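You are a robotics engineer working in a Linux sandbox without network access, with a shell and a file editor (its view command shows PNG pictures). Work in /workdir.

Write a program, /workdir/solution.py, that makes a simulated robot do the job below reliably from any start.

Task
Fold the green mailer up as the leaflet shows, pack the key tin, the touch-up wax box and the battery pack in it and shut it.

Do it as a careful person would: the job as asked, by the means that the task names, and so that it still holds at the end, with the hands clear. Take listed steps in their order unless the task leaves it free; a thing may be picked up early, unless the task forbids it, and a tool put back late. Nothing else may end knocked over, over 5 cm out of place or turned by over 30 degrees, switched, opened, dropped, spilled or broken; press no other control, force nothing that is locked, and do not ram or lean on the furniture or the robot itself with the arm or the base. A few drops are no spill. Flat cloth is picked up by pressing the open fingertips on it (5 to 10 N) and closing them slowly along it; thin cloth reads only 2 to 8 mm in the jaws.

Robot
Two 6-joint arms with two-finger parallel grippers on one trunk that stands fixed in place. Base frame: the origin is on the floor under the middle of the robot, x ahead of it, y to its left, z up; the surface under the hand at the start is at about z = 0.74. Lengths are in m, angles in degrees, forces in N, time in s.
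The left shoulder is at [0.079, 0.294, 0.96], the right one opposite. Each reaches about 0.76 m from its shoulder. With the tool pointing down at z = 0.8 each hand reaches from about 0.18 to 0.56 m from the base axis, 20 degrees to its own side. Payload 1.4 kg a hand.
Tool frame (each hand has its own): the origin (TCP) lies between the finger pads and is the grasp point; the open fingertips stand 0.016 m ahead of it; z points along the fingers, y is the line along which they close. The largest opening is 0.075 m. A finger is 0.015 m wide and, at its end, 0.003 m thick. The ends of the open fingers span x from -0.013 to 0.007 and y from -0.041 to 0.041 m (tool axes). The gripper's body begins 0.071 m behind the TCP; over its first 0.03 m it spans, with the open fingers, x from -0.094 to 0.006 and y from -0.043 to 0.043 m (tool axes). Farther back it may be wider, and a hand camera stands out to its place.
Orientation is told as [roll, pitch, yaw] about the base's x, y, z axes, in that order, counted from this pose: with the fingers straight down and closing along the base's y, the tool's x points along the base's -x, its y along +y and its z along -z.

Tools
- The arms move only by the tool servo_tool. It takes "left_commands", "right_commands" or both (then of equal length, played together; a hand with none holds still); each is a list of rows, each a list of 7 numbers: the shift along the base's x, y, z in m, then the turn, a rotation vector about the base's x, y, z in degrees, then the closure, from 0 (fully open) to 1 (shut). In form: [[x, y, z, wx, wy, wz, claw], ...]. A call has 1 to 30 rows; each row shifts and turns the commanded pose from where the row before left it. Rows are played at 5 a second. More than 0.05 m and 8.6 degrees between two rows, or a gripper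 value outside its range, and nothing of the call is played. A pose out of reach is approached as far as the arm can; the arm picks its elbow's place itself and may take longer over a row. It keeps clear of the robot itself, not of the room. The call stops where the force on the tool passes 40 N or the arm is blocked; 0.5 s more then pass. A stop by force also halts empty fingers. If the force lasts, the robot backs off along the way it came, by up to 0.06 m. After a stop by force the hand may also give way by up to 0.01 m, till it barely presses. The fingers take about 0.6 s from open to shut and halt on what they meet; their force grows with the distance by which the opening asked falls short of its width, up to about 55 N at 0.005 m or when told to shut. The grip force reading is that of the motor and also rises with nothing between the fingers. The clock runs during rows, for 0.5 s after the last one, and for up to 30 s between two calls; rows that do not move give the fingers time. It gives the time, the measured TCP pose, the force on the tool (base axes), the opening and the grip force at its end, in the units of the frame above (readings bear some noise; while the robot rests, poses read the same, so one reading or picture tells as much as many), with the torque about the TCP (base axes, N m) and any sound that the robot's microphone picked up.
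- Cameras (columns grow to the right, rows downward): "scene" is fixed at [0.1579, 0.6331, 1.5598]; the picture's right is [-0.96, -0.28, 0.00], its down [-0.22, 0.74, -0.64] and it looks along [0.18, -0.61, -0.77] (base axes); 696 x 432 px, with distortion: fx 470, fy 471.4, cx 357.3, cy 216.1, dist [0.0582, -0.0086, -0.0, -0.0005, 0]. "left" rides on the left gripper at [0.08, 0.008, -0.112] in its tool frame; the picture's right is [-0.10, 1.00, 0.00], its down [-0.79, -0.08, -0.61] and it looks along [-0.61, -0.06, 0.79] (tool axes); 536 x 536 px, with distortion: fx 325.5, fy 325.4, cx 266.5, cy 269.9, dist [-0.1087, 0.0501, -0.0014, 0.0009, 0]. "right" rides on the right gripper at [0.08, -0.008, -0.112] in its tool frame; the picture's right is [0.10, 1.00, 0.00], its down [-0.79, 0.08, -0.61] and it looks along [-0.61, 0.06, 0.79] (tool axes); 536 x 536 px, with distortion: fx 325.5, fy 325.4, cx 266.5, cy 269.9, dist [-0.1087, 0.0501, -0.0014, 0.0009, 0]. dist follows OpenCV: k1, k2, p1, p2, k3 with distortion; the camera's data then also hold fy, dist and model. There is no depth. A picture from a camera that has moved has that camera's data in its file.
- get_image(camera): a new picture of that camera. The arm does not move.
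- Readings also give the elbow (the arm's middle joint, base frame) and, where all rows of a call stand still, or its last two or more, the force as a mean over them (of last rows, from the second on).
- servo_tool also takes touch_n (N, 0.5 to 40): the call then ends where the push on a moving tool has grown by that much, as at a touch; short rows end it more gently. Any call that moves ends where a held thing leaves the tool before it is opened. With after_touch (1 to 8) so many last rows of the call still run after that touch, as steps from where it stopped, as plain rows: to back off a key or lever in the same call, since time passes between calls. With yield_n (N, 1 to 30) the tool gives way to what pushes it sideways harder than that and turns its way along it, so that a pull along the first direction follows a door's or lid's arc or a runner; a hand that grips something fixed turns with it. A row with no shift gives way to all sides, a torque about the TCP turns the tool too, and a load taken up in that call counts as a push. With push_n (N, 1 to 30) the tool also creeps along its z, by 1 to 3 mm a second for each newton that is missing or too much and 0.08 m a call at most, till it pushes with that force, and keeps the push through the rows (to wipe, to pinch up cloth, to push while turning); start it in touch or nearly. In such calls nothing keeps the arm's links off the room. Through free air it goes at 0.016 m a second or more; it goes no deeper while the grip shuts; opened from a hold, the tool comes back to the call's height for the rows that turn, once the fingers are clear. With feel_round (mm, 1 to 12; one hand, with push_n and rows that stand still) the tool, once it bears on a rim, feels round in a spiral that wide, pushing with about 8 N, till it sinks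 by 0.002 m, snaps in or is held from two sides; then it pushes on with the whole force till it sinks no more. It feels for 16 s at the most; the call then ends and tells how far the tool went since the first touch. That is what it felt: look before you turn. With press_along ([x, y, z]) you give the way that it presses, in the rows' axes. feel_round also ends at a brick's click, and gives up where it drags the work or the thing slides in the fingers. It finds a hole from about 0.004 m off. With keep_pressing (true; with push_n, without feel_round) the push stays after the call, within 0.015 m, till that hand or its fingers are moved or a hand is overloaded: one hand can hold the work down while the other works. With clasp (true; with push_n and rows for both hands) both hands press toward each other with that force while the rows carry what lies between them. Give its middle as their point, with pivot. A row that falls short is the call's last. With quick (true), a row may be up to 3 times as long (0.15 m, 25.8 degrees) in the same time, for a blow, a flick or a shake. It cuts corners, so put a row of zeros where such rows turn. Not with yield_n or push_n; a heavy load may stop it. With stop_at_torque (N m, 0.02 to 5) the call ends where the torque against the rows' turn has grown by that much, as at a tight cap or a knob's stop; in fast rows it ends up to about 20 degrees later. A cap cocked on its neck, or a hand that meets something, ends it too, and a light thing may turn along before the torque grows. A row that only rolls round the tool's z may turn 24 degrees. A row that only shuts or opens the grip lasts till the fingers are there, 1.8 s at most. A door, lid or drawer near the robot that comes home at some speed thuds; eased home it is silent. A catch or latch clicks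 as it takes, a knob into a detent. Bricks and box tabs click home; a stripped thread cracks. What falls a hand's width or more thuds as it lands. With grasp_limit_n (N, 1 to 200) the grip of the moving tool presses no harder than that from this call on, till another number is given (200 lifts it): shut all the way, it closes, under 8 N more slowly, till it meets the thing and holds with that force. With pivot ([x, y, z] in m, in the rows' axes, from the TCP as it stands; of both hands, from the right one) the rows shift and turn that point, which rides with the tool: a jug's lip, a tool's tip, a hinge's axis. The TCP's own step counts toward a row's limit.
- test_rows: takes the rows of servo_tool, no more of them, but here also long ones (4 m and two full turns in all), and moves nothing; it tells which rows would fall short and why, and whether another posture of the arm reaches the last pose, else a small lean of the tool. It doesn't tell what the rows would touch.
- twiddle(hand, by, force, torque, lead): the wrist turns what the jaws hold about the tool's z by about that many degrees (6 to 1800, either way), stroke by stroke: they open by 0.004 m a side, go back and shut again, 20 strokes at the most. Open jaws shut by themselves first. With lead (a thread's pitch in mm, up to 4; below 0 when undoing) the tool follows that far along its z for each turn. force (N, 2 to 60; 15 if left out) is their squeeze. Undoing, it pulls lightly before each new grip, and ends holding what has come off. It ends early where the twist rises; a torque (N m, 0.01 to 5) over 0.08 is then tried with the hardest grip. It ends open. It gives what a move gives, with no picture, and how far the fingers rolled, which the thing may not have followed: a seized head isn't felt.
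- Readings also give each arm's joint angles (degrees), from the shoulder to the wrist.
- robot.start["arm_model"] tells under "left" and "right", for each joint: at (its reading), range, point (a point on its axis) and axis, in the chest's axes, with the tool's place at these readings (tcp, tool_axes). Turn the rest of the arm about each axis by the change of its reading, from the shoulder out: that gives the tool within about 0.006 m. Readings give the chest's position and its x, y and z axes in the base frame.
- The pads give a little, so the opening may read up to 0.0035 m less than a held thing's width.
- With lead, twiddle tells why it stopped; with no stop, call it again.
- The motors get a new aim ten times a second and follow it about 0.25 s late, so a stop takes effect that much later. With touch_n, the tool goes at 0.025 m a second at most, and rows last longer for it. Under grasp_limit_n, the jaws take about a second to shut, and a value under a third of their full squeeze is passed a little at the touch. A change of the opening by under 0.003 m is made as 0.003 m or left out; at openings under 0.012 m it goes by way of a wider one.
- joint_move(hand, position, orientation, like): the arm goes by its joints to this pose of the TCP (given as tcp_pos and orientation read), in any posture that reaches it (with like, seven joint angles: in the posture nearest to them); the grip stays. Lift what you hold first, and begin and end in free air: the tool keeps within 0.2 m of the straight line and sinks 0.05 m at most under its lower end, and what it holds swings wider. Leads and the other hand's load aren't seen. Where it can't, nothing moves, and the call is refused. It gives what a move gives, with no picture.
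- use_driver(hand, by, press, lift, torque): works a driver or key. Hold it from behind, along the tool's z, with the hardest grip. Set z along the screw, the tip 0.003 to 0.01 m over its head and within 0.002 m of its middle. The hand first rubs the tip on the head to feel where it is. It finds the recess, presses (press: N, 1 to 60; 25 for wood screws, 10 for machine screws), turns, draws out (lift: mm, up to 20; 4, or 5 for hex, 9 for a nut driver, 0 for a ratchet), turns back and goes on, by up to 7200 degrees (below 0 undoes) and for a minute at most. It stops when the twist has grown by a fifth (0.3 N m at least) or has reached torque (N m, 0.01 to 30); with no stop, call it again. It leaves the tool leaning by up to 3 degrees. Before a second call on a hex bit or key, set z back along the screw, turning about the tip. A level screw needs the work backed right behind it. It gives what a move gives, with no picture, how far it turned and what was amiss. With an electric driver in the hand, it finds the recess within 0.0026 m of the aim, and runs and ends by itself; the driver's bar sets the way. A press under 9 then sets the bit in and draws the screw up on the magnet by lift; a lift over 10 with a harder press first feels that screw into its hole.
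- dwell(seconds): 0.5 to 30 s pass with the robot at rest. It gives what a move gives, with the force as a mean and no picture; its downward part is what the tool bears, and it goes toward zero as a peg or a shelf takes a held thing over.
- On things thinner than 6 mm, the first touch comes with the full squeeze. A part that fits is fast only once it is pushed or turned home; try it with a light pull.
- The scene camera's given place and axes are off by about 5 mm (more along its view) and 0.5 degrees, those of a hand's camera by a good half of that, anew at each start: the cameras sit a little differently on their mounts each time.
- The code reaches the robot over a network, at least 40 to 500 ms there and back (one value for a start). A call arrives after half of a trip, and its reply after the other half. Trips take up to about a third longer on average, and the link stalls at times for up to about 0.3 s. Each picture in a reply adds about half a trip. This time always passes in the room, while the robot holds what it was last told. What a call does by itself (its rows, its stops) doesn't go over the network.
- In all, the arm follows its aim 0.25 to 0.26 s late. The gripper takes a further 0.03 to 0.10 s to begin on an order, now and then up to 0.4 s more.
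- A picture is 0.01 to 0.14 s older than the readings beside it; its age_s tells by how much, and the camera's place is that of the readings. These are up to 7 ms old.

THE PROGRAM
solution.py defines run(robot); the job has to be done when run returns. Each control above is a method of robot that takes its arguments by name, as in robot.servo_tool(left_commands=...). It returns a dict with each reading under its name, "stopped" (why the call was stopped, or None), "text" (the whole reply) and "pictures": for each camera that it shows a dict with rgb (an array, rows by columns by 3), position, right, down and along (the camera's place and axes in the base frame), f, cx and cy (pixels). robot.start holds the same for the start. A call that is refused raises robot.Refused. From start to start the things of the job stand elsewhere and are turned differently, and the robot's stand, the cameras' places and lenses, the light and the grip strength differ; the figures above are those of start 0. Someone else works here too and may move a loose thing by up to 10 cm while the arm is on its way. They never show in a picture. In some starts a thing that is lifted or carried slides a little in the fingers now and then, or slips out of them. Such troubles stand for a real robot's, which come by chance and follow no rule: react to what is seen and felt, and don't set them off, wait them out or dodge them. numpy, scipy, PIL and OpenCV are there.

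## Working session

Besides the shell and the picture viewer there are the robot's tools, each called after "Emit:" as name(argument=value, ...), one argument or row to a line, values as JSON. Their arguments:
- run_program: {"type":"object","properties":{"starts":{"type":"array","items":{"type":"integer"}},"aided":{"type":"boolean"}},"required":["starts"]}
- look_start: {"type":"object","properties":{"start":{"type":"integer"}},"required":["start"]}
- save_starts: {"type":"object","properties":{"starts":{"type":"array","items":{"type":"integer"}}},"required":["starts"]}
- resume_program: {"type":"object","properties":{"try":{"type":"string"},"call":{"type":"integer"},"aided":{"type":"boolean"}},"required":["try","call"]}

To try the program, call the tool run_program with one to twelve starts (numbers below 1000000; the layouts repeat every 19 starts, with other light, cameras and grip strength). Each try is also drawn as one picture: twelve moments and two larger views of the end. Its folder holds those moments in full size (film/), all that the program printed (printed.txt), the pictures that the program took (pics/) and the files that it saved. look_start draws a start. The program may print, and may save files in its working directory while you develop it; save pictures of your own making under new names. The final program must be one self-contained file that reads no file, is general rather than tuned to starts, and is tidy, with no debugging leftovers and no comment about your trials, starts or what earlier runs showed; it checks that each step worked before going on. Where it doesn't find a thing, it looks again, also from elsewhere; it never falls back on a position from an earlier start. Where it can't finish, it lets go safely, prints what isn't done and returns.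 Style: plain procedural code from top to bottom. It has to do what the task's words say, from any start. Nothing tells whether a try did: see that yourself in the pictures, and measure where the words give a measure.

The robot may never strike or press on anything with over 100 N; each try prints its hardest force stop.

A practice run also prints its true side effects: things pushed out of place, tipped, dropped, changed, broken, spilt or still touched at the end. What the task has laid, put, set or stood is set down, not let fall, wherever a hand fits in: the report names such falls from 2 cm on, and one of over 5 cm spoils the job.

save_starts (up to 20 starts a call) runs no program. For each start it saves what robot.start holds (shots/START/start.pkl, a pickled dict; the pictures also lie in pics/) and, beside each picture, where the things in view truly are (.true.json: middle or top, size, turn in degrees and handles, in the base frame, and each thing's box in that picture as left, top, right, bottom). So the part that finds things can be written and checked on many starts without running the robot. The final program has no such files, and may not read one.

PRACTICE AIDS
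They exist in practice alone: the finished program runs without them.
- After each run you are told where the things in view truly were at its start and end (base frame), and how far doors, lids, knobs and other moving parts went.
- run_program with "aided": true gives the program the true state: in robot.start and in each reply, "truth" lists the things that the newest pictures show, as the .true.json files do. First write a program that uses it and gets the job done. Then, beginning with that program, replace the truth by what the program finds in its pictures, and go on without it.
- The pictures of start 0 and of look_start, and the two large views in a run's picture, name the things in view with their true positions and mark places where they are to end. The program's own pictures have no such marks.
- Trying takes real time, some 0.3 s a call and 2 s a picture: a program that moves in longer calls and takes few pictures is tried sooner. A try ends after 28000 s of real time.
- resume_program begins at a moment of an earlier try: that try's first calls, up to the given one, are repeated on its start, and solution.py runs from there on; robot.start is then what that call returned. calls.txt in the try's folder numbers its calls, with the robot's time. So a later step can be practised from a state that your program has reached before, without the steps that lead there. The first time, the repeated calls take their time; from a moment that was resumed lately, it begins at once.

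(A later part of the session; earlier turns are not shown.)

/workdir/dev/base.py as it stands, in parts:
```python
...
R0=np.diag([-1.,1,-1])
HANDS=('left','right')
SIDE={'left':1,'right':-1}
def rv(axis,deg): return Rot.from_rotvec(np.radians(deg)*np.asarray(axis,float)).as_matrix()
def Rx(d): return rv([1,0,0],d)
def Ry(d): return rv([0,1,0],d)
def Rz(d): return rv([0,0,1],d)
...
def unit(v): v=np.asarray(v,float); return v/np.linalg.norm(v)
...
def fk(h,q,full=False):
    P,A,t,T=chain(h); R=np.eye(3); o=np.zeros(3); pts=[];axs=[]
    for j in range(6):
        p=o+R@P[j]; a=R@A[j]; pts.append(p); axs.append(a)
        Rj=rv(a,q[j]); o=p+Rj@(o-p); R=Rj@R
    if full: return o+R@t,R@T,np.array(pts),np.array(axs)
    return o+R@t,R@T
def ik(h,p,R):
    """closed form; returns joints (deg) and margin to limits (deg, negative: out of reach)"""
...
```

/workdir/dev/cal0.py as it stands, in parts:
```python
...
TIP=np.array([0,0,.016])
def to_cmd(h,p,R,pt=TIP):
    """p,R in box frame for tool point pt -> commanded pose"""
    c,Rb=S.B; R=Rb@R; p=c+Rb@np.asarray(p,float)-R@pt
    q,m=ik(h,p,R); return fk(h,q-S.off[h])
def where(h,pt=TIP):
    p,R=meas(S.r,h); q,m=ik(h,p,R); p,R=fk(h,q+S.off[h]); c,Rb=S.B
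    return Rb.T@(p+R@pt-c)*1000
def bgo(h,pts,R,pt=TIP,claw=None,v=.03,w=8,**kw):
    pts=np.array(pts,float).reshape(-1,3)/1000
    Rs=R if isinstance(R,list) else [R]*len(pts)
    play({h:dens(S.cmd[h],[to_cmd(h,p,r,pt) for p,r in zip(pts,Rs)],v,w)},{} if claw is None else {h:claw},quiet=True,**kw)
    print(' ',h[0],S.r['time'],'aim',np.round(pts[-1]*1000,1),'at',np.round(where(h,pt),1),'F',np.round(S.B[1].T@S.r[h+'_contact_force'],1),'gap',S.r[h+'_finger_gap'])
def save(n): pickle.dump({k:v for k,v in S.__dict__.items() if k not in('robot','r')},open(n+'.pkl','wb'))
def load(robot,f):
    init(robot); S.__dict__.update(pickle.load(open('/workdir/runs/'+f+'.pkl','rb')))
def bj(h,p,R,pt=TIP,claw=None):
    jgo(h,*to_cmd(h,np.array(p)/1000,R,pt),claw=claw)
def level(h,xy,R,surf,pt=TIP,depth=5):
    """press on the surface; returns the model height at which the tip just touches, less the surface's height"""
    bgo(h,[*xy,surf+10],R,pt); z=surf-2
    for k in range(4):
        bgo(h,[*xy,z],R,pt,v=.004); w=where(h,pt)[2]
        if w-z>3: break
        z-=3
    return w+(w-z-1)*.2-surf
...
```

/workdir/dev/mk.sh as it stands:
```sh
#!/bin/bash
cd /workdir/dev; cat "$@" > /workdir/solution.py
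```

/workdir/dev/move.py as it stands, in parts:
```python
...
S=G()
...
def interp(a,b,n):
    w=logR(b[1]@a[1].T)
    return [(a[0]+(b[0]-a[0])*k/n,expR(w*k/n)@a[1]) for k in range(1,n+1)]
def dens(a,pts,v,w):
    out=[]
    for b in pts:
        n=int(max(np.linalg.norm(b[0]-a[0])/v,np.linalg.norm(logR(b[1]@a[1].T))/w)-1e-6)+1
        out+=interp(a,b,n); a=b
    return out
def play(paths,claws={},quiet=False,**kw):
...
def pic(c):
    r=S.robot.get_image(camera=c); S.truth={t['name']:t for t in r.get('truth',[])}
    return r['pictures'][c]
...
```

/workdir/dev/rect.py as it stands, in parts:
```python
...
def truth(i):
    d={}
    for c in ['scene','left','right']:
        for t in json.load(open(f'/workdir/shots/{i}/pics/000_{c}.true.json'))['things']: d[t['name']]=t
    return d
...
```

View /workdir/v/a.png

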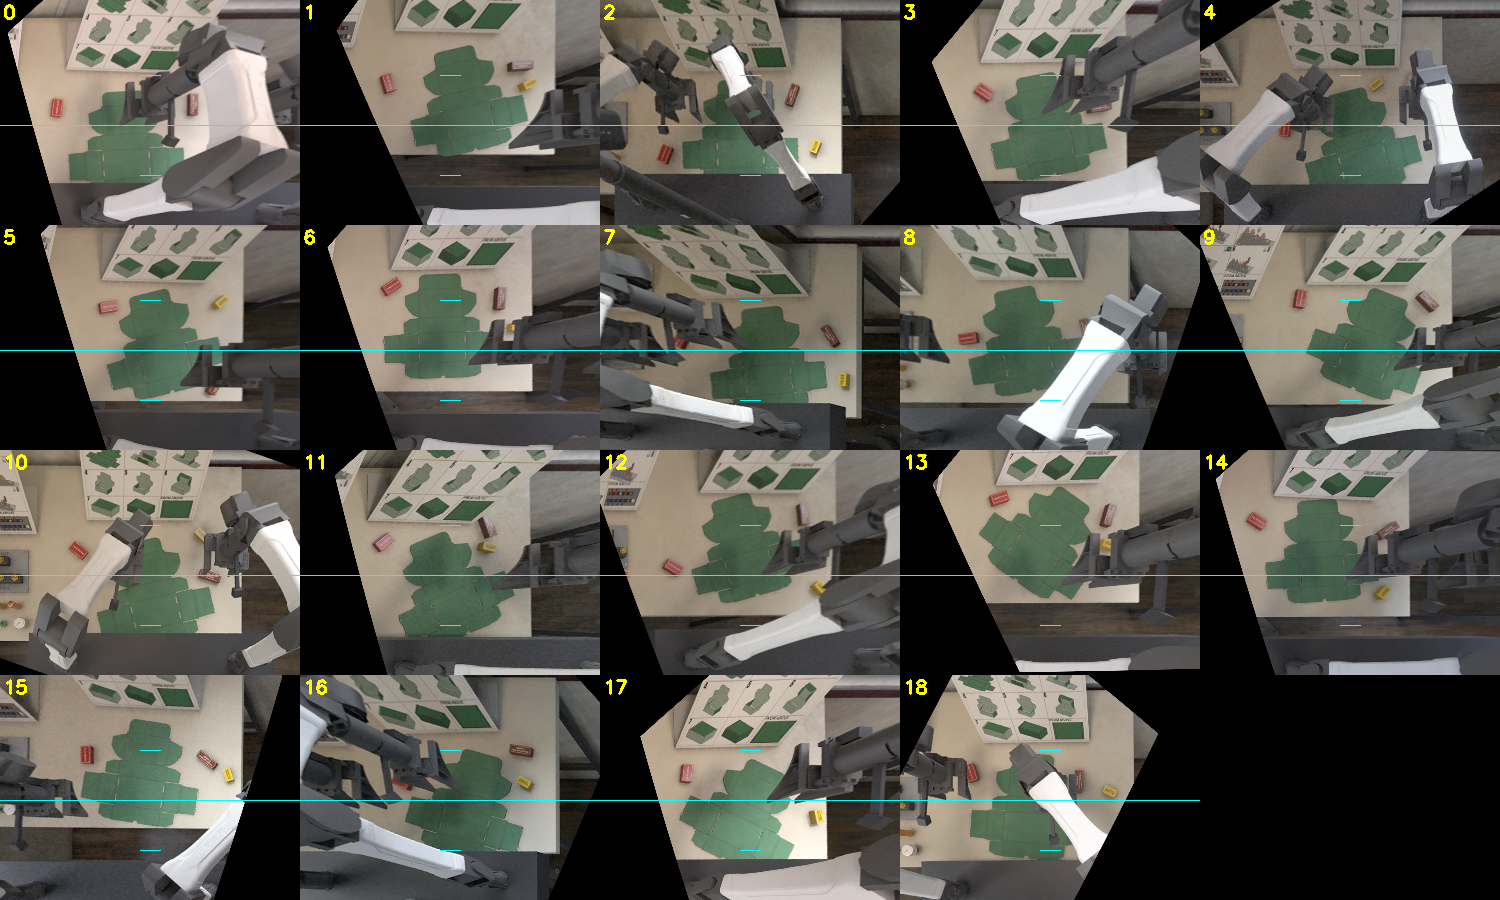

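```bash
cd /workdir/dev; cat > geo.py <<'E'
# mailer model, mm, box frame; z=0 table, card mid-plane 1.4
MID=1.4
def mirror(P): return [(x,-y) for x,y in P[::-1]]
def whole(P): return P+mirror(P)
def build():
    D={}
    D['base']=(None,None,None,whole([(-59,98.3),(59,98.3)]))
    D['front']=('base',(-59,0),(0,1),whole([(-121.8,95.1),(-59,95.1)]))
    D['back']=('base',(59,0),(0,-1),whole([(59,95.1),(119.5,95.1),(122.1,88)]))
    D['lid']=('back',(122.1,0),(0,-1),whole([(122.1,87.2),(236.3,87.2)]))
    D['flap']=('lid',(236.3,0),(0,-1),whole([(236.3,82.5),(273,82.5),(283,79.5),(290.2,71.7),(293,62)]))
    ear=[(63,95.1),(63,147),(66,150),(104,150),(117.7,124),(119.7,95.1)]
    for n,s in (('L',1),('R',-1)):
        f=(lambda P:P) if s>0 else mirror
        D['bear'+n]=('back',(0,95.1*s),(s,0),f(ear))
        D['fear'+n]=('front',(0,95.1*s),(s,0),f([(-x,y) for x,y in ear[::-1]]))
        D['outer'+n]=('base',(0,98.3*s),(s,0),f([(-59.5,98.3),(-59.5,161.4),(59.5,161.4),(59.5,98.3)]))
        D['top'+n]=('outer'+n,(0,161.4*s),(s,0),f([(-56,161.4),(-55.6,168.2),(55.6,168.2),(56,161.4)]))
        D['inner'+n]=('top'+n,(0,168.2*s),(s,0),f([(-55.6,168.2),(-52.5,229.6),(52.5,229.6),(55.6,168.2)]))
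        D['wing'+n]=('lid',(0,87.2*s),(s,0),f([(123.5,87.2),(129,105),(141,120),(157,132.3),(173,141.1),(210,141.1),(228.6,87.2)]))
    return D
PAN=build()
def frames(A):
    F={}
    for n,(par,o,ax,poly) in PAN.items():
        if par is None: F[n]=(np.eye(3),np.zeros(3)); continue
        R=rv([*ax,0],A.get(n,0)); o=np.array([*o,MID]); Rp,tp=F[par]
        F[n]=(Rp@R,Rp@(o-R@o)+tp)
    return F
def on(A,n,x,y,z=0):
    """point of panel n: flat coordinates x,y and z over its mid-plane (inside positive)"""
    R,t=frames(A)[n]; return R@np.array([x,y,MID+z])+t
def boxpts(x,y,z,d=8):
    g=np.stack(np.meshgrid(*[np.linspace(a,b,max(2,int(abs(b-a)/d)+1)) for a,b in (x,y,z)],indexing='ij'),-1)
    m=np.ones(g.shape[:3],bool); m[1:-1,1:-1,1:-1]=False; return g[m]
def hand_pts(h,gap):
    """tool frame mm, origin TCP"""
    out={}
    for s,n in((1,'f+'),(-1,'f-')):
        P=[]
        for z in np.r_[np.arange(16,-20,-2.),np.arange(-20,-72,-4.)]:
            x0=np.interp(-z,[-16,40,66],[-6,-50,-94]); t=np.interp(-z,[-16,60],[2.8,27])
            for x in np.linspace(x0,6,max(4,int((6-x0)/5))): P+=[(x,s*gap/2,z),(x,s*(gap/2+t*np.interp(x,[-94,-20],[.5,1])),z)]
            P+=[(x,s*(gap/2+t/2),z) for x in(x0,6)]
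        out[n]=np.array(P)
    a=np.radians(np.arange(0,360,20)); 
    out['body']=np.vstack([boxpts((-94,6),(-45,45),(-101,-71))]+[np.c_[-44+31*np.cos(a),31*np.sin(a),a*0+z] for z in range(-105,-200,-10)])
    out['cam']=np.vstack([boxpts((76,102),(-13+8*SIDE[h],13+8*SIDE[h]),(-134,-108)),boxpts((-14,80),(-6,6),(-130,-118))])
    return out
def arm_pts(h,q):
    p,R,P,ax=fk(h,q,True); a=np.radians(np.arange(0,360,30)); out=[]
    def cyl(p0,p1,r,n):
        d=unit(p1-p0); u=unit(np.cross(d,[.3,.5,.8])); v=np.cross(d,u)
        for t in np.linspace(0,1,n): out.append(p0+(p1-p0)*t+r*(np.outer(np.cos(a),u)+np.outer(np.sin(a),v)))
    w=p-R@np.array([.044,0,.1663])
    cyl(w-ax[4]*.074,w+ax[4]*.03,.032,6) if False else None
    e=unit(P[3]-w-ax[3]*((P[3]-w)@ax[3]))
    cyl(w-ax[4]*.03,w+ax[4]*.09,.032,7); cyl(w,P[3],.036,5); cyl(P[3],P[2],.04,14)
    return np.vstack(out)
def poly_dist(P,poly):
    """distance of points (panel coordinates) to the card; negative inside"""
    V=np.array(poly,float); E=np.roll(V,-1,0)-V; d=P[:,None,:2]-V
    t=np.clip((d*E).sum(-1)/(E*E).sum(-1),0,1); e=np.linalg.norm(d-t[...,None]*E,axis=-1).min(1)
    ins=((d[...,0]*E[:,1]-d[...,1]*E[:,0])>=0).all(1)
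    z=np.abs(P[:,2]-MID)-MID
    return np.where(ins,z,np.hypot(e,np.maximum(z,0)))
def tool(z,y):
    z=unit(z); y=np.array(y,float); y=unit(y-z*(y@z)); return np.stack([np.cross(y,z),y,z],1)
def toolx(z,x):
    z=unit(z); x=np.array(x,float); x=unit(x-z*(x@z)); return np.stack([x,np.cross(z,x),z],1)
def cloud(h,p,R,gap,pt,c):
    tcp=np.array(p,float)-R@np.array(pt,float); C={k:v@R.T+tcp for k,v in hand_pts(h,gap).items()}
    q,m=ik(h,c+tcp/1000,R); C['arm']=(arm_pts(h,q)-c)*1000
    return C,q,m
def check(h,p,R,gap,A,pt=(0,0,16),c=(.39,0,.74),lim=8,other=None,tag=''):
    c=np.array(c); C,q,m=cloud(h,p,R,gap,pt,c); F=frames(A); out=[]
    for k,P in C.items():
        for n,(Rn,t) in F.items():
            d=poly_dist((P-t)@Rn,PAN[n][3]).min()
            if d<lim: out.append(f'{k}/{n}:{d:.0f}')
        if k[0]!='f' and P[:,2].min()<25: out.append(f'{k}/table:{P[:,2].min():.0f}')
        W=P/1000+c; d=np.hypot(np.maximum(W[:,0]-.165,0),np.maximum(np.maximum(W[:,2]-.845,.8-W[:,2]),0)).min()*1000
        if d<20: out.append(f'{k}/plate:{d:.0f}')
    s=''
    if other is not None:
        from scipy.spatial import cKDTree
        s=' other:%.0f'%cKDTree(np.vstack(list(other.values()))).query(np.vstack(list(C.values())))[0].min()
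    print(tag,h[0],np.round(p).astype(int),'q',np.round(q).astype(int),'m%.0f'%m,' '.join(out)+s)
    return C
E
cat > t.py <<'E'
exec(open('base.py').read()); exec(open('geo.py').read())
print(on({'back':90},'flap',293,0),on({'outerL':90,'topL':90,'innerL':90},'innerL',0,229.6),on({'front':90,'fearR':90},'fearR',-104,-150))
for c in ((.25,0,.74),(.36,0,.74)):
  for b in (45,60):
    R=Rx(-b)@R0
    for th in (0,45,90,157):
        A={'back':th}; p=on(A,'lid',165,75,-7) if th<100 else on(A,'back',107,60,-7)
        check('left',p+[0,0,7*(th==0)],R,0,A,c=c,tag=f'{b} {th}')
E
python3 t.py
```

```text
[ 59.    0.  235.4] [ 0.  91.5  3.1] [ -4.1 -95.1  46.4]
45 0 l [165  75   1] q [ 14  50 101  16  47  19] m45 f+/lid:-1 f+/wingL:2 f-/lid:-1 f-/wingL:8
45 45 l [139  75  71] q [ 14  36 108  22  47  20] m45 f+/lid:-1 f+/wingL:-1 f-/lid:-1 f-/wingL:-1
45 90 l [ 66  75 107] q [ 18  18 126  19  48  24] m46 f+/lid:-0 f+/wingL:-0 f-/lid:-0 f-/wingL:-0
45 157 l [18 60 27] q [ 24  28 142 -11  50  32] m33 f+/back:1 f-/back:3 cam/plate:1
60 0 l [165  75   1] q [ 10  56 103   6  31  19] m29 f+/lid:-1 f+/wingL:-1 f-/lid:-1 f-/wingL:5 body/table:6
60 45 l [139  75  71] q [ 10  40 112  11  32  20] m30 f+/lid:-1 f+/wingL:-1 f-/lid:-1 f-/wingL:-1
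60 90 l [ 66  75 107] q [ 13  23 132   5  32  24] m30 f+/lid:-0 f+/wingL:-0 f-/lid:-0 f-/wingL:-0 body/wingL:7
60 157 l [18 60 27] q [ 18  37 145 -31  35  33] m30 f+/back:1 f+/bearL:8 f-/back:3 cam/plate:1
45 0 l [165  75   1] q [11 72 54 43 46 15] m27 f+/lid:-1 f+/wingL:2 f-/lid:-1 f-/wingL:8
45 45 l [139  75  71] q [11 57 67 44 46 16] m44 f+/lid:-1 f+/wingL:-1 f-/lid:-1 f-/wingL:-1
45 90 l [ 66  75 107] q [13 38 94 35 46 18] m44 f+/lid:-0 f+/wingL:-0 f-/lid:-0 f-/wingL:-0
45 157 l [18 60 27] q [ 17  41 112  10  47  23] m45 f+/back:1 f-/back:3
60 0 l [165  75   1] q [ 8 76 57 35 31 15] m29 f+/lid:-1 f+/wingL:-1 f-/lid:-1 f-/wingL:5 body/table:6
60 45 l [139  75  71] q [ 8 60 72 35 31 16] m29 f+/lid:-1 f+/wingL:-1 f-/lid:-1 f-/wingL:-1
60 90 l [ 66  75 107] q [ 9 41 99 24 31 18] m29 f+/lid:-0 f+/wingL:-0 f-/lid:-0 f-/wingL:-0 body/wingL:7
60 157 l [18 60 27] q [ 13  47 115  -3  32  24] m30 f+/back:1 f+/bearL:8 f-/back:3
```

```bash
cd /workdir/dev; sed -i '/^def tool(z,y):/,$d' cal0.py; cat >> cal0.py <<'E'
def refine_truth():
    """box pose from the true centres of flat parts"""
    t=S.truth['green mailer']; yaw=t['yaw']+90
    ax=[np.degrees(np.arctan2(x['axis'][1],x['axis'][0])) for n,x in S.truth.items() if n.endswith('left outer wall')]
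    if ax: yaw=(yaw+ax[0])/2
    S.B=(np.array([*t['centre'][:2],.74]),Rz(yaw)); S.byaw=yaw-90
NAMES={'front wall':'front','back wall':'back','lid':'lid','tuck flap':'flap'}
for a,b in(('left','L'),('right','R')):
    for k,v in {'front ear':'fear','back ear':'bear','outer wall':'outer','wall top':'top','inner wall':'inner','lid wing':'wing'}.items(): NAMES[a+' '+k]=v+b
def angles(cams=('scene',),tag=''):
    out={}
    for c in cams:
        pic(c); out.update(S.truth)
    S.truth=out
    t=out.get('green mailer',{}); A={NAMES[n[13:]]:x['now'] for n,x in out.items() if 'now' in x and n.startswith('green')}
    S.A={**getattr(S,'A',{}),**A}
    print('  TRUTH',tag,t.get('centre'),t.get('yaw'),t.get('tilt'),' '.join(f'{n}={v:.0f}' for n,v in sorted(A.items()) if abs(v)>1.5))
def OPEN(s,claw): return np.array([0,s*.0375*(1-claw),.016])
def press(h,xy,R,claw,depth=5,surf=2.8,pt=TIP):
    bgo(h,[*xy,surf+12],R,pt,claw=claw); z=surf-2
    for k in range(5):
        bgo(h,[*xy,z],R,pt,v=.004); w=where(h,pt)[2]
        if w-z>depth-1: break
        z-=max(2,depth-(w-z))
    return z
def drag(h,goal,yaw=0):
    for it in range(3):
        angles(('scene',h)); refine_truth(); c,Rb=S.B
        d=Rb.T@(np.array([*goal,.74])-c)*1000; a=yaw-(S.byaw+90)
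        if np.linalg.norm(d)<6 and abs(a)<1.6: break
        R=Rz(-a/2-SIDE[h]*20)@R0
        bj(h,[0,0,60],R,claw=0); z=press(h,(0,0),R,0)
        e=d*(1+6/np.linalg.norm(d))
        bgo(h,[[e[0],e[1],z]],Rz(a)@R,v=.01,w=3); bgo(h,[[e[0],e[1],z],[*d[:2],z],[*d[:2],60]],Rz(a)@R,v=.015)
E
cat > e6.py <<'E'
def run(robot):
    load(robot,'007_start3/cal'); S.A={}
    drag('left',(.35,0))
    RH=Rz(60)@Rx(15)@R0
    bj('left',[150,170,80],R0,claw=.47)
    bj('right',[0,-20,60],RH,claw=0); press('right',(0,-20),RH,0,depth=6)
    RW=Rx(7)@R0; pt=OPEN(1,.47)
    bgo('left',[190,150,30],RW,pt); dz=level('left',(190,150),RW,0,pt); print('dz',dz)
    bgo('left',[[190,150,dz-.5],[190,131,dz-.5]],RW,pt,v=.004); angles(['left'])
    for a in (10,20,30,40):
        bgo('left',[190,87+44*np.cos(np.radians(a)),dz-1+54*np.sin(np.radians(a))],RW,pt,v=.003); angles(['left'])
    bgo('left',[[190,150,40],[190,160,60]],RW,pt); angles(['left','scene'])
    S.dz=dz; save('a')
E
./mk.sh base.py move.py geo.py flat.py cal0.py e6.py
```

```text
(no output)
```

Emit:
resume_program(
  try="007_start3",
  call=34,
  aided=true,
)

```text
start 3: the program crashed; ended at 84 s after 28 calls; force stops 0; side effects: kit box is still touched; kit box left dust is still touched; picture: runs/015_start3/film.png
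truly, at the start (base frame, m): green mailer middle [0.325, -0.006, 0.741], turned -79.0 degrees; key tin middle [0.537, 0.262, 0.748], turned -125.0 degrees; green mailer inside top [0.329, -0.005, 0.743], turned -79.0 degrees; touch-up wax box middle [0.478, -0.2, 0.748], turned 99.0 degrees; battery pack middle [0.559, -0.153, 0.749], turned -157.0 degrees; green mailer left back ear middle [0.39, 0.13, 0.741], turned to 0.0 degrees (shut 90.0, open 0.0); green mailer left wall top middle [0.294, 0.156, 0.741], turned to 0.0 degrees (shut 90.0, open 0.0); green mailer left inner wall middle [0.287, 0.19, 0.741], turned to 0.0 degrees (shut 90.0, open 0.0); green mailer left outer wall middle [0.3, 0.122, 0.741], turned to -0.0 degrees (shut 90.0, open 0.0); green mailer left lid wing middle [0.481, 0.136, 0.741], turned to 0.0 degrees (shut 90.0, open 0.0); green mailer left front ear middle [0.215, 0.096, 0.741], turned to -0.0 degrees (shut 90.0, open 0.0); green mailer back wall middle [0.414, 0.011, 0.741], turned to -0.0 degrees (shut 90.0, open 0.0); green mailer lid middle [0.501, 0.028, 0.741], turned to -0.0 degrees (shut 90.0, open 0.0); green mailer front wall middle [0.236, -0.023, 0.741], turned to 0.0 degrees (shut 90.0, open 0.0); green mailer tuck flap middle [0.585, 0.044, 0.741], turned to -0.0 degrees (shut 90.0, open 0.0); green mailer right back ear middle [0.435, -0.108, 0.741], turned to 0.0 degrees (shut 90.0, open 0.0)
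truly, at the end (base frame, m): green mailer middle [0.343, 0.0, 0.741], turned -81.0 degrees; key tin middle [0.537, 0.262, 0.748], turned -125.0 degrees; green mailer inside top [0.347, 0.001, 0.743], turned -81.0 degrees; battery pack middle [0.559, -0.153, 0.749], turned -157.0 degrees; green mailer left lid wing middle [0.505, 0.136, 0.741], turned to -0.1 degrees (shut 90.0, open 0.0); green mailer back wall middle [0.433, 0.014, 0.741], turned to 0.0 degrees (shut 90.0, open 0.0); green mailer left back ear middle [0.413, 0.133, 0.742], turned to 0.0 degrees (shut 90.0, open 0.0); green mailer front wall middle [0.254, -0.013, 0.742], turned to 0.1 degrees (shut 90.0, open 0.0); green mailer right outer wall middle [0.362, -0.129, 0.742], turned to 0.0 degrees (shut 90.0, open 0.0); green mailer right back ear middle [0.449, -0.106, 0.741], turned to 0.0 degrees (shut 90.0, open 0.0); green mailer lid middle [0.52, 0.027, 0.741], turned to 0.0 degrees (shut 90.0, open 0.0); green mailer right front ear middle [0.273, -0.133, 0.742], turned to 0.0 degrees (shut 90.0, open 0.0); green mailer right wall top middle [0.368, -0.163, 0.742], turned to -0.0 degrees (shut 90.0, open 0.0); green mailer left outer wall middle [0.323, 0.129, 0.741], turned to 0.0 degrees (shut 90.0, open 0.0); green mailer tuck flap middle [0.605, 0.04, 0.741], turned to 0.0 degrees (shut 90.0, open 0.0); green mailer left front ear middle [0.237, 0.107, 0.742], turned to 0.0 degrees (shut 90.0, open 0.0)
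truly, parts that move: green mailer left back ear turns from 90 (shut) to 0 (open) degrees: 0 at the start, 0 to 0 on the way, 0 at the end; green mailer left wall top turns from 90 (shut) to 0 (open) degrees: 0 at the start, 0 to 0 on the way, 0 at the end; green mailer left inner wall turns from 90 (shut) to 0 (open) degrees: 0 at the start, 0 to 0 on the way, 0 at the end; green mailer left outer wall turns from 90 (shut) to 0 (open) degrees: -0 at the start, -0 to -0 on the way, 0 at the end; green mailer left lid wing turns from 90 (shut) to 0 (open) degrees: 0 at the start, -0.1 to 0 on the way, -0.1 at the end; green mailer left front ear turns from 90 (shut) to 0 (open) degrees: -0 at the start, -0 to -0 on the way, 0 at the end; green mailer back wall turns from 90 (shut) to 0 (open) degrees: -0 at the start, -0 to -0 on the way, 0 at the end; green mailer lid turns from 90 (shut) to 0 (open) degrees: -0 at the start, -0 to -0 on the way, 0 at the end
2.1 aim [ 0.   0.  14.8] at [ 1.6  0.5 16.2] F [0.4 0.2 1.9] gap 0.075
  l 53.6 aim [0.  0.  0.8] at [0.2 0.9 5.4] F [-2.5  4.5  9. ] gap 0.075
  l 55.1 aim [31.7  1.4  0.8] at [21.3  4.5  6.7] F [-5.7  3.8  5.1] gap 0.075
  l 57.1 aim [25.7  1.1 60. ] at [25.3  1.5 59.1] F [ 3.3 -4.  -2.2] gap 0.075
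  TRUTH  [0.336, -0.002, 0.741] -81.0 0 
  l 60.1 aim [ 0.   0.  14.8] at [-1.4  0.8 17.2] F [-2.1  2.1  2.2] gap 0.075
  l 61.6 aim [0.  0.  0.8] at [-0.9  0.1  5.8] F [-2.5  2.5  7.7] gap 0.075
  l 63.2 aim [20.1 -0.3  0.8] at [9.1 3.9 6.4] F [-6.6  3.7  5. ] gap 0.0747
  l 65.1 aim [14.1 -0.2 60. ] at [13.6 -0.3 57.7] F [ 3.3 -3.  -2.2] gap 0.075
  TRUTH  [0.341, 0.0, 0.741] -81.0 0 
  l 68.2 aim [ 0.   0.  14.8] at [ 0.  -0.3 16.4] F [-3.9  5.2  1.4] gap 0.075
  l 69.7 aim [0.  0.  0.8] at [ 0.6 -0.5  5.6] F [-3.5  2.9  8.2] gap 0.075
  l 71.0 aim [14.8 -2.3  0.8] at [4.3 2.  6. ] F [-5.4  2.3  7.8] gap 0.0747
  l 73.0 aim [ 8.9 -1.4 60. ] at [ 8.6 -0.6 56.8] F [-1.6  2.6 -2.5] gap 0.075
  r 78.5 aim [  0.  -20.   14.8] at [  3.  -20.3  16.1] F [-1.8 -1.5  1.6] gap 0.075
  r 80.0 aim [  0.  -20.    0.8] at [  2.  -20.    8.8] F [-0.7 -1.1 14.5] gap 0.0747
  l 81.4 aim [190. 150.  30.] at [185.7 148.3  28.2] F [ 6.6 -2.6 -1. ] gap 0.04
  l 82.3 aim [190. 150.  10.] at [187.9 148.4  10.3] F [-9.   4.2  1.6] gap 0.04
  l 83.8 aim [190. 150.  -2.] at [188.  148.8   8.3] F [ 4.3 -2.  14.1] gap 0.0397
dz 10.152240510832232
!! IK margin left 7 8 (array([18.4678, 82.6428, 20.1609, 83.0662, 96.0321, 27.6913]), np.float64(-3.1954456603172607))
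Traceback (most recent call last):
  File "solution.py", line 353, in run
    bgo('left',[[190,150,dz-.5],[190,131,dz-.5]],RW,pt,v=.004); angles(['left'])
    ~~~^^^^^^^^^^^^^^^^^^^^^^^^^^^^^^^^^^^^^^^^^^^^^^^^^^^^^^^
  File "solution.py", line 296, in bgo
    play({h:dens(S.cmd[h],[to_cmd(h,p,r,pt) for p,r in zip(pts,Rs)],v,w)},{} if claw is None else {h:claw},quiet=True,**kw)
    ~~~~^^^^^^^^^^^^^^^^^^^^^^^^^^^^^^^^^^^^^^^^^^^^^^^^^^^^^^^^^^^^^^^^^^^^^^^^^^^^^^^^^^^^^^^^^^^^^^^^^^^^^^^^^^^^^^^^^^^
  File "solution.py", line 75, in play
    if ms[k][1]<0.5: print('!! IK margin',h,k,n,ms[k]); raise RuntimeError('ik')
                                                        ^^^^^^^^^^^^^^^^^^^^^^^^
RuntimeError: ik
```

```bash
cd /workdir/dev; python3 - <<'E'
s=open('cal0.py').read()
s=s[:s.index('def drag(')]
s+='''def both(P,R,claw=None,v=.03,pt=TIP):
    play({h:dens(S.cmd[h],[to_cmd(h,np.array(P[h])/1000,R[h],pt)],v,8) for h in P},{h:claw for h in P} if claw is not None else {},quiet=True)
def drag(goal,yaw=0):
    for it in range(3):
        angles(('scene','left')); refine_truth(); c,Rb=S.B
        d=Rb.T@(np.array([*goal,.74])-c)*1000; a=yaw-(S.byaw+90)
        if np.linalg.norm(d)<6 and abs(a)<1.6: break
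        R={h:Rb.T@Rx(-SIDE[h]*12)@R0 for h in HANDS}; P={h:Rb.T@[25,85*SIDE[h],0] for h in HANDS}
        for h in HANDS: bj(h,P[h]+[0,0,50],R[h],claw=1)
        Z={h:press(h,P[h][:2],R[h],1,depth=4) for h in HANDS}
        P={h:where(h) for h in HANDS}; Gl={h:Rz(a)@P[h]+d for h in HANDS}; C={h:np.r_[Gl[h][:2],Z[h]] for h in HANDS}
        for k in range(4):
            both(C,R,v=.01); E={h:(Gl[h]-where(h))*[1,1,0] for h in HANDS}; print('  drag',E,[S.r[h+'_contact_force'] for h in HANDS])
            if max(np.linalg.norm(e) for e in E.values())<2.5: break
            C={h:C[h]+E[h] for h in HANDS}
        both({h:np.r_[where(h)[:2],Z[h]] for h in HANDS},R); both({h:np.r_[where(h)[:2],70] for h in HANDS},R)
'''
open('cal0.py','w').write(s)
E
cat > e6.py <<'E'
def run(robot):
    load(robot,'007_start3/cal'); S.A={}
    drag((.35,0))
    RH=Rz(60)@Rx(15)@R0
    RW=Ry(-22)@Rx(-9)@R0; pt=OPEN(1,.47)+[.006,0,0]
    bj('left',[190,160,60],RW,pt,claw=.47)
    bj('right',[0,-20,60],RH,claw=0); press('right',(0,-20),RH,0,depth=6)
    dz=level('left',(190,150),RW,0,pt); print('dz',dz)
    bgo('left',[[190,150,dz-.5],[190,131,dz-.5]],RW,pt,v=.004); angles(['left'])
    for a in (10,20,30,40):
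        bgo('left',[190,87+44*np.cos(np.radians(a)),dz-1+54*np.sin(np.radians(a))],RW,pt,v=.003); angles(['left'])
    bgo('left',[[190,150,40],[190,160,60]],RW,pt); angles(['left','scene'])
    S.dz=dz; save('a')
E
./mk.sh base.py move.py geo.py flat.py cal0.py e6.py
cat > t.py <<'E'
exec(open('base.py').read()); exec(open('geo.py').read())
for p in (-10,-22,-30):
  check('left',[190,141,0],Ry(p)@Rx(-9)@R0,40,{},pt=(6,20,16),c=(.36,0,.74))
  check('left',[190,121,35],Ry(p)@Rx(-9)@R0,40,{'wingL':40},pt=(6,20,16),c=(.36,0,.74))
E
python3 t.py
```

```text
 l [190 141   0] q [16 69 46 52 84 16] m17 f+/wingL:-1 f-/wingL:3
 l [190 121  35] q [19 70 37 60 85 18] m7 f+/wingL:1
 l [190 141   0] q [18 55 76 26 88 16] m62 f+/wingL:-1 f-/wingL:3
 l [190 121  35] q [20 53 71 32 89 18] m56 f+/wingL:1
 l [190 141   0] q [19 50 89 10 91 16] m68 f+/wingL:-1 f-/wingL:3
 l [190 121  35] q [21 47 85 17 92 18] m71 f+/wingL:1
```

Emit:
resume_program(
  try="007_start3",
  call=34,
  aided=true,
)

```text
start 3: the program ran to its end; ended at 115 s after 62 calls; force stops 0; side effects: kit box is still touched; picture: runs/016_start3/film.png
truly, at the start (base frame, m): green mailer middle [0.325, -0.006, 0.741], turned -79.0 degrees; key tin middle [0.537, 0.262, 0.748], turned -125.0 degrees; green mailer inside top [0.329, -0.005, 0.743], turned -79.0 degrees; touch-up wax box middle [0.478, -0.2, 0.748], turned 99.0 degrees; battery pack middle [0.559, -0.153, 0.749], turned -157.0 degrees; green mailer left back ear middle [0.39, 0.13, 0.741], turned to 0.0 degrees (shut 90.0, open 0.0); green mailer left wall top middle [0.294, 0.156, 0.741], turned to 0.0 degrees (shut 90.0, open 0.0); green mailer left inner wall middle [0.287, 0.19, 0.741], turned to 0.0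 degrees (shut 90.0, open 0.0); green mailer left outer wall middle [0.3, 0.122, 0.741], turned to -0.0 degrees (shut 90.0, open 0.0); green mailer left lid wing middle [0.481, 0.136, 0.741], turned to 0.0 degrees (shut 90.0, open 0.0); green mailer left front ear middle [0.215, 0.096, 0.741], turned to -0.0 degrees (shut 90.0, open 0.0); green mailer back wall middle [0.414, 0.011, 0.741], turned to -0.0 degrees (shut 90.0, open 0.0); green mailer lid middle [0.501, 0.028, 0.741], turned to -0.0 degrees (shut 90.0, open 0.0); green mailer front wall middle [0.236, -0.023, 0.741], turned to 0.0 degrees (shut 90.0, open 0.0); green mailer tuck flap middle [0.585, 0.044, 0.741], turned to -0.0 degrees (shut 90.0, open 0.0); green mailer right back ear middle [0.435, -0.108, 0.741], turned to 0.0 degrees (shut 90.0, open 0.0)
truly, at the end (base frame, m): green mailer middle [0.342, -0.001, 0.741], turned -86.0 degrees; key tin middle [0.537, 0.262, 0.748], turned -125.0 degrees; green mailer inside top [0.346, 0.0, 0.743], turned -86.0 degrees; green mailer left lid wing middle [0.514, 0.122, 0.742], turned to 0.0 degrees (shut 90.0, open 0.0); green mailer back wall middle [0.432, 0.006, 0.741], turned to 0.0 degrees (shut 90.0, open 0.0); green mailer front wall middle [0.252, -0.007, 0.742], turned to 0.0 degrees (shut 90.0, open 0.0); green mailer right outer wall middle [0.351, -0.13, 0.741], turned to 0.0 degrees (shut 90.0, open 0.0); green mailer left back ear middle [0.423, 0.126, 0.742], turned to 0.0 degrees (shut 90.0, open 0.0); green mailer right back ear middle [0.439, -0.115, 0.742], turned to 0.0 degrees (shut 90.0, open 0.0); green mailer right wall top middle [0.353, -0.165, 0.742], turned to -0.0 degrees (shut 90.0, open 0.0); green mailer left outer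 wall middle [0.333, 0.129, 0.742], turned to 0.0 degrees (shut 90.0, open 0.0); green mailer lid middle [0.521, 0.012, 0.742], turned to -0.0 degrees (shut 90.0, open 0.0); green mailer left front ear middle [0.245, 0.114, 0.742], turned to 0.0 degrees (shut 90.0, open 0.0); green mailer right inner wall middle [0.355, -0.199, 0.742], turned to -0.0 degrees (shut 90.0, open 0.0); green mailer tuck flap middle [0.606, 0.017, 0.742], turned to -0.0 degrees (shut 90.0, open 0.0); green mailer left wall top middle [0.331, 0.164, 0.742], turned to -0.0 degrees (shut 90.0, open 0.0)
truly, parts that move: green mailer left back ear turns from 90 (shut) to 0 (open) degrees: 0 at the start, 0 to 0 on the way, 0 at the end; green mailer left wall top turns from 90 (shut) to 0 (open) degrees: 0 at the start, 0 to 0 on the way, -0 at the end; green mailer left inner wall turns from 90 (shut) to 0 (open) degrees: 0 at the start, 0 to 0 on the way, -0 at the end; green mailer left outer wall turns from 90 (shut) to 0 (open) degrees: -0 at the start, -0 to -0 on the way, 0 at the end; green mailer left lid wing turns from 90 (shut) to 0 (open) degrees: 0 at the start, 0 to 0 on the way, 0 at the end; green mailer left front ear turns from 90 (shut) to 0 (open) degrees: -0 at the start, -0 to -0 on the way, 0 at the end; green mailer back wall turns from 90 (shut) to 0 (open) degrees: -0 at the start, -0 to -0 on the way, 0 at the end; green mailer lid turns from 90 (shut) to 0 (open) degrees: -0 at the start, -0 to -0 on the way, -0 at the end
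ap 0.0
  l 72.0 aim [36.2 80.9 -1.2] at [35.  79.3  3.3] F [-3.2  2.9 10.6] gap 0.0
  r 73.2 aim [ 13.3 -87.6  14.8] at [ 12.9 -85.8  15.4] F [-1.7 -1.8  2.8] gap 0.0
  r 74.7 aim [ 13.3 -87.6   0.8] at [ 12.9 -86.7   1.8] F [-3.3 -1.4  3.3] gap 0.0
  r 75.6 aim [ 13.3 -87.6  -2.2] at [ 12.3 -86.5   1.2] F [-3.5 -1.8  6.7] gap 0.0
  drag {'left': array([18.7833, -4.6659, -0.    ]), 'right': array([ 5.873 , -0.8516,  0.    ])} [[-7.2, 2.4, 6.6], [-4.6, -2.1, 5.7]]
  drag {'left': array([ 1.8282,  0.6797, -0.    ]), 'right': array([ 1.5272, -0.075 , -0.    ])} [[-9.2, 4.0, 7.8], [-4.0, -1.8, 4.8]]
  TRUTH  [0.34, -0.001, 0.741] -85.0 0 
  l 84.0 aim [32.  82.6 14.8] at [31.8 83.1 15.7] F [0.8 0.3 1.8] gap 0.0
  l 85.5 aim [32.  82.6  0.8] at [31.7 82.7  3.9] F [-3.   2.1  4.7] gap 0.0
  r 86.7 aim [ 17.8 -86.8  14.8] at [ 17.4 -85.4  17.4] F [-0.9  0.3  2.2] gap 0.0
  r 88.2 aim [ 17.8 -86.8   0.8] at [ 17.6 -86.5   1.8] F [-2.4 -0.4  1. ] gap 0.0
  r 89.1 aim [ 17.8 -86.8  -2.2] at [ 16.9 -86.1   0.9] F [-4.2 -2.3  9.3] gap 0.0
  drag {'left': array([12.2606, -2.9938, -0.    ]), 'right': array([ 2.5186, -0.791 , -0.    ])} [[-6.3, 2.0, 5.4], [-3.6, -1.4, 8.0]]
  drag {'left': array([-0.5958,  0.5622, -0.    ]), 'right': array([ 1.6114, -0.0937, -0.    ])} [[-7.4, 1.9, 4.1], [-5.4, -2.2, 10.7]]
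  r 98.8 aim [  0.  -20.   14.8] at [  0.4 -22.4  18.1] F [-2.7 -2.7  3.1] gap 0.075
  r 100.3 aim [  0.  -20.    0.8] at [  0.4 -21.8   9.4] F [ 4.3  3.3 16.6] gap 0.0747
  l 101.4 aim [190. 150.  10.] at [190.1 149.5  12. ] F [-2.1  1.3  1.7] gap 0.04
  l 103.0 aim [190. 150.  -2.] at [190.9 150.1   0.6] F [-5.4  2.8  7.5] gap 0.04
  l 103.9 aim [190. 150.  -5.] at [190.4 149.6   0.1] F [-0.4  0.4 13. ] gap 0.04
dz 0.9767265210005143
  l 106.0 aim [190.  131.    0.5] at [190.8 140.1   1.2] F [-5.   4.4  4. ] gap 0.0403
  TRUTH  [0.342, 0.0, 0.741] -86.0 0 
  l 107.9 aim [190.  130.3   9.4] at [191.3 132.3   6.9] F [ 5.9 -0.4 -1.9] gap 0.04
  TRUTH  [0.342, 0.0, 0.741] -86.0 0 
  l 109.7 aim [190.  128.3  18.4] at [192.3 130.4  15.1] F [ 0.3  0.1 -2.3] gap 0.04
  TRUTH  [0.342, 0.0, 0.741] -86.0 0 
  l 111.6 aim [190.  125.1  27. ] at [192.4 125.5  24.3] F [-0.1  0.3 -1.4] gap 0.04
  TRUTH  [0.342, -0.001, 0.741] -86.0 0 
  l 113.2 aim [190.  120.7  34.7] at [191.9 121.9  32.9] F [ 2.3  0.3 -2.4] gap 0.04
  TRUTH  [0.342, -0.001, 0.741] -86.0 0 
  l 114.7 aim [190. 160.  60.] at [193.3 161.9  58. ] F [ 4.3 -1.5 -3.1] gap 0.04
  TRUTH  [0.342, -0.001, 0.741] -86.0 0
```

```bash
cd /workdir; head -22 runs/016_start3/printed.txt | cut -c1-200; python3 dev/sheet.py 16 'f[-8:]' 4 0.6
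```

```text
  TRUTH  [0.325, -0.006, 0.741] -79.0 0 
  l 53.6 aim [40.7 78.7 14.8] at [43.2 81.4 16. ] F [-3.3  2.5  1.5] gap 0.0
  l 55.2 aim [40.7 78.7  0.8] at [41.7 79.8  4. ] F [-0.8  1.5  4.7] gap 0.0
  r 56.3 aim [  8.3 -88.2  14.8] at [  9.8 -90.7  17.9] F [ 0.  -0.3  2. ] gap 0.0
  r 57.8 aim [  8.3 -88.2   0.8] at [  8.7 -89.9   1.9] F [ 0.  -1.4  2.8] gap 0.0
  r 58.8 aim [  8.3 -88.2  -2.1] at [  8.6 -89.5   1.3] F [-2.8 -2.   7. ] gap 0.0
  drag {'left': array([12.4889, -2.7646, -0.    ]), 'right': array([7.7013, 0.9418, 0.    ])} [[-5.9, 1.6, 4.1], [-2.8, -3.2, 8.7]]
  drag {'left': array([-2.0854,  0.9293, -0.    ]), 'right': array([5.8176, 1.2946, 0.    ])} [[-5.9, 1.8, 3.9], [-5.4, -3.3, 8.5]]
  drag {'left': array([-3.0546,  1.1797, -0.    ]), 'right': array([ 2.7973,  0.7663, -0.    ])} [[3.2, -1.6, 4.1], [-6.4, -4.4, 7.0]]
  drag {'left': array([-2.7053,  1.2481, -0.    ]), 'right': array([-0.7933, -0.5627, -0.    ])} [[3.3, -1.2, 4.5], [-8.8, -4.4, 7.1]]
  TRUTH  [0.331, -0.002, 0.741] -82.0 0 
  l 69.6 aim [36.2 80.9 14.8] at [36.4 78.5 15.9] F [-0.4  0.2  2.6] gap 0.0
  l 71.1 aim [36.2 80.9  0.8] at [35.7 80.   3.7] F [-0.4  0.6  6.6] gap 0.0
  l 72.0 aim [36.2 80.9 -1.2] at [35.  79.3  3.3] F [-3.2  2.9 10.6] gap 0.0
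  r 73.2 aim [ 13.3 -87.6  14.8] at [ 12.9 -85.8  15.4] F [-1.7 -1.8  2.8] gap 0.0
  r 74.7 aim [ 13.3 -87.6   0.8] at [ 12.9 -86.7   1.8] F [-3.3 -1.4  3.3] gap 0.0
  r 75.6 aim [ 13.3 -87.6  -2.2] at [ 12.3 -86.5   1.2] F [-3.5 -1.8  6.7] gap 0.0
  drag {'left': array([18.7833, -4.6659, -0.    ]), 'right': array([ 5.873 , -0.8516,  0.    ])} [[-7.2, 2.4, 6.6], [-4.6, -2.1, 5.7]]
  drag {'left': array([ 1.8282,  0.6797, -0.    ]), 'right': array([ 1.5272, -0.075 , -0.    ])} [[-9.2, 4.0, 7.8], [-4.0, -1.8, 4.8]]
  TRUTH  [0.34, -0.001, 0.741] -85.0 0 
  l 84.0 aim [32.  82.6 14.8] at [31.8 83.1 15.7] F [0.8 0.3 1.8] gap 0.0
  l 85.5 aim [32.  82.6  0.8] at [31.7 82.7  3.9] F [-3.   2.1  4.7] gap 0.0
['079_left.png', '103_left.png', '105_left.png', '108_left.png', '110_left.png', '112_left.png', '114_left.png', '115_scene.png']
```

View /workdir/v/a.png

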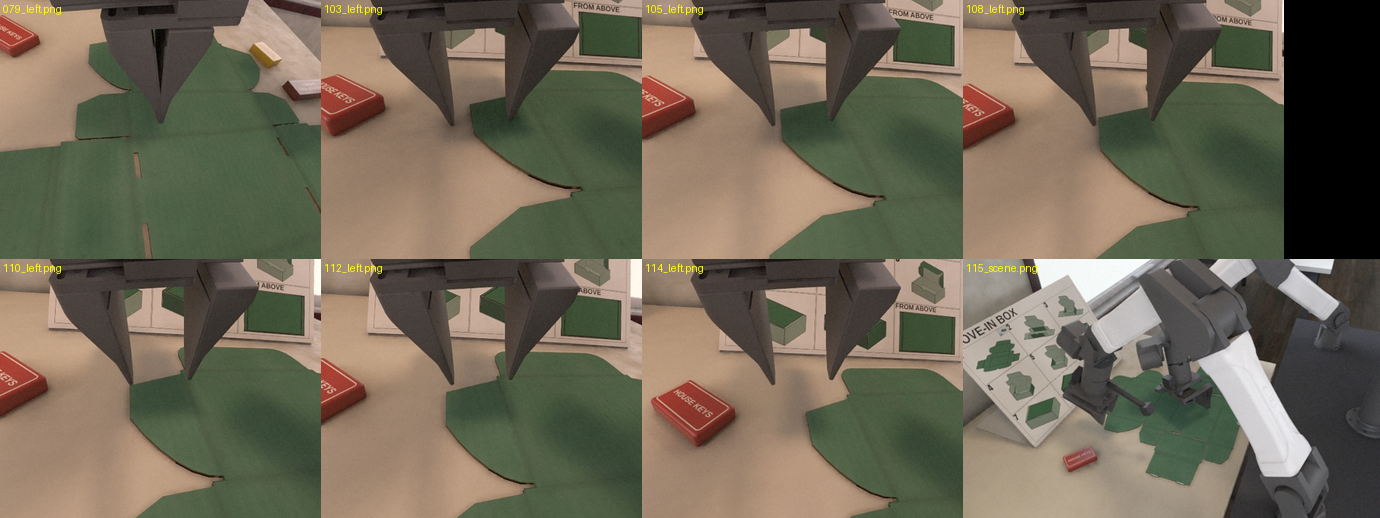

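```bash
cd /workdir/dev; cat > e7.py <<'E'
import io,contextlib
def run(robot):
    load(robot,'007_start3/cal'); S.A={}
    def ctr():
        pic('left'); return np.array(S.truth['green mailer']['centre'][:2]),S.truth['green mailer']['yaw']
    k=0
    for name,R,claw,pt,dep,v in [('open',R0,0,TIP,4,.01),('shut',R0,1,TIP,4,.01),('padtilt',Rx(-30)@R0,0,OPEN(1,0),4,.01),('pitch',Ry(-25)@R0,1,TIP+[.006,0,0],4,.01),('shut slow',R0,1,TIP,4,.003),('shut hard',R0,1,TIP,9,.01),('shut light',R0,1,TIP,2,.01),('shutroll',Rx(-30)@R0,1,OPEN(1,.93),4,.01)]:
        s=(-1)**k; k+=1
        with contextlib.redirect_stdout(io.StringIO()):
            bj('left',[20,-s*30,50],R,pt,claw=claw); c0,y0=ctr(); bgo('left',[20,-s*30,14],R,pt); z=4.5-dep
            bgo('left',[20,-s*30,z],R,pt,v=.004); w0=where('left',pt); F0=S.r['left_contact_force']; o=[]
            for d in (0,30):
                bgo('left',[20,s*d,z],R,pt,v=v); F=S.r['left_contact_force']; c,y=ctr(); o.append((np.round(where('left',pt)-w0)[1],round((c-c0)[1]*1000),y-y0,F))
            bgo('left',[[20,s*22,z],[20,s*22,40]],R,pt)
        print(name,F0,o)
E
./mk.sh base.py move.py geo.py flat.py cal0.py e7.py
```

```text
(no output)
```

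Emit:
resume_program(
  try="007_start3",
  call=34,
  aided=true,
)

```text
start 3: the program ran to its end; ended at 124 s after 72 calls; force stops 0; side effects: none; picture: runs/017_start3/film.png
truly, at the start (base frame, m): green mailer middle [0.325, -0.006, 0.741], turned -79.0 degrees; key tin middle [0.537, 0.262, 0.748], turned -125.0 degrees; green mailer inside top [0.329, -0.005, 0.743], turned -79.0 degrees; touch-up wax box middle [0.478, -0.2, 0.748], turned 99.0 degrees; battery pack middle [0.559, -0.153, 0.749], turned -157.0 degrees; green mailer left back ear middle [0.39, 0.13, 0.741], turned to 0.0 degrees (shut 90.0, open 0.0); green mailer left wall top middle [0.294, 0.156, 0.741], turned to 0.0 degrees (shut 90.0, open 0.0); green mailer left inner wall middle [0.287, 0.19, 0.741], turned to 0.0 degrees (shut 90.0, open 0.0); green mailer left outer wall middle [0.3, 0.122, 0.741], turned to -0.0 degrees (shut 90.0, open 0.0); green mailer left lid wing middle [0.481, 0.136, 0.741], turned to 0.0 degrees (shut 90.0, open 0.0); green mailer left front ear middle [0.215, 0.096, 0.741], turned to -0.0 degrees (shut 90.0, open 0.0); green mailer back wall middle [0.414, 0.011, 0.741], turned to -0.0 degrees (shut 90.0, open 0.0); green mailer lid middle [0.501, 0.028, 0.741], turned to -0.0 degrees (shut 90.0, open 0.0); green mailer front wall middle [0.236, -0.023, 0.741], turned to 0.0 degrees (shut 90.0, open 0.0); green mailer tuck flap middle [0.585, 0.044, 0.741], turned to -0.0 degrees (shut 90.0, open 0.0); green mailer right back ear middle [0.435, -0.108, 0.741], turned to 0.0 degrees (shut 90.0, open 0.0)
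truly, at the end (base frame, m): green mailer middle [0.322, -0.031, 0.741], turned -80.0 degrees; key tin middle [0.537, 0.262, 0.748], turned -125.0 degrees; green mailer inside top [0.326, -0.031, 0.743], turned -80.0 degrees; touch-up wax box middle [0.478, -0.2, 0.748], turned 99.0 degrees; battery pack middle [0.559, -0.153, 0.749], turned -157.0 degrees; green mailer back wall middle [0.411, -0.016, 0.741], turned to 0.0 degrees (shut 90.0, open 0.0); green mailer front wall middle [0.233, -0.047, 0.742], turned to 0.1 degrees (shut 90.0, open 0.0); green mailer left outer wall middle [0.3, 0.097, 0.742], turned to 0.0 degrees (shut 90.0, open 0.0); green mailer left back ear middle [0.389, 0.103, 0.742], turned to 0.3 degrees (shut 90.0, open 0.0); green mailer right outer wall middle [0.344, -0.159, 0.742], turned to 0.0 degrees (shut 90.0, open 0.0); green mailer right back ear middle [0.431, -0.135, 0.742], turned to 0.3 degrees (shut 90.0, open 0.0); green mailer lid middle [0.499, 0.0, 0.742], turned to 0.0 degrees (shut 90.0, open 0.0); green mailer left wall top middle [0.293, 0.131, 0.742], turned to 0.0 degrees (shut 90.0, open 0.0); green mailer left front ear middle [0.213, 0.073, 0.742], turned to 0.0 degrees (shut 90.0, open 0.0); green mailer right inner wall middle [0.356, -0.227, 0.742], turned to 0.0 degrees (shut 90.0, open 0.0); green mailer right front ear middle [0.255, -0.166, 0.742], turned to 0.0 degrees (shut 90.0, open 0.0)
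truly, parts that move: green mailer left back ear turns from 90 (shut) to 0 (open) degrees: 0 at the start, 0 to 0.3 on the way, 0.3 at the end; green mailer left wall top turns from 90 (shut) to 0 (open) degrees: 0 at the start, 0 to 0 on the way, 0 at the end; green mailer left inner wall turns from 90 (shut) to 0 (open) degrees: 0 at the start, 0 to 0 on the way, 0 at the end; green mailer left outer wall turns from 90 (shut) to 0 (open) degrees: -0 at the start, -0 to 0.2 on the way, 0 at the end; green mailer left lid wing turns from 90 (shut) to 0 (open) degrees: 0 at the start, 0 to 0 on the way, 0 at the end; green mailer left front ear turns from 90 (shut) to 0 (open) degrees: -0 at the start, -0 to -0 on the way, 0 at the end; green mailer back wall turns from 90 (shut) to 0 (open) degrees: -0 at the start, -0 to 0.1 on the way, 0 at the end; green mailer lid turns from 90 (shut) to 0 (open) degrees: -0 at the start, -0.1 to -0 on the way, 0 at the end
open [-2.3, 2.8, 7.9] [(np.float64(10.0), 5, 0.0, [3.6, -6.8, 4.5]), (np.float64(39.0), 24, -1.0, [3.4, -5.8, 8.8])]
shut [-0.7, 0.8, 8.6] [(np.float64(-15.0), -9, 0.0, [-3.0, 6.3, 8.2]), (np.float64(-45.0), -30, 1.0, [-4.5, 6.9, 7.0])]
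padtilt [-2.6, 4.1, 9.9] [(np.float64(18.0), 9, -1.0, [3.5, -3.9, 0.9]), (np.float64(49.0), 26, -1.0, [3.7, -4.7, 1.4])]
pitch [1.3, -0.8, 7.4] [(np.float64(-5.0), -1, 0.0, [-3.9, 8.1, 11.6]), (np.float64(-32.0), -20, 0.0, [-5.1, 9.4, 14.0])]
shut slow [0.5, -0.3, 7.7] [(np.float64(13.0), 6, 0.0, [5.1, -5.4, 5.5]), (np.float64(40.0), 23, -1.0, [2.9, -5.0, 7.2])]
shut hard [-2.0, 3.2, 18.1] [(np.float64(-3.0), 0, 0.0, [-0.2, 9.3, 17.9]), (np.float64(-23.0), -18, 1.0, [-2.7, 11.0, 16.8])]
shut light [-3.8, 2.8, 5.2] [(np.float64(16.0), 9, -1.0, [4.9, -5.6, 2.4]), (np.float64(44.0), 24, -1.0, [3.7, -5.4, 3.1])]
shutroll [-2.2, 3.6, 7.7] [(np.float64(-31.0), -28, 0.0, [-2.4, 4.6, 6.8]), (np.float64(-62.0), -54, 1.0, [4.3, 3.7, 8.3])]
```

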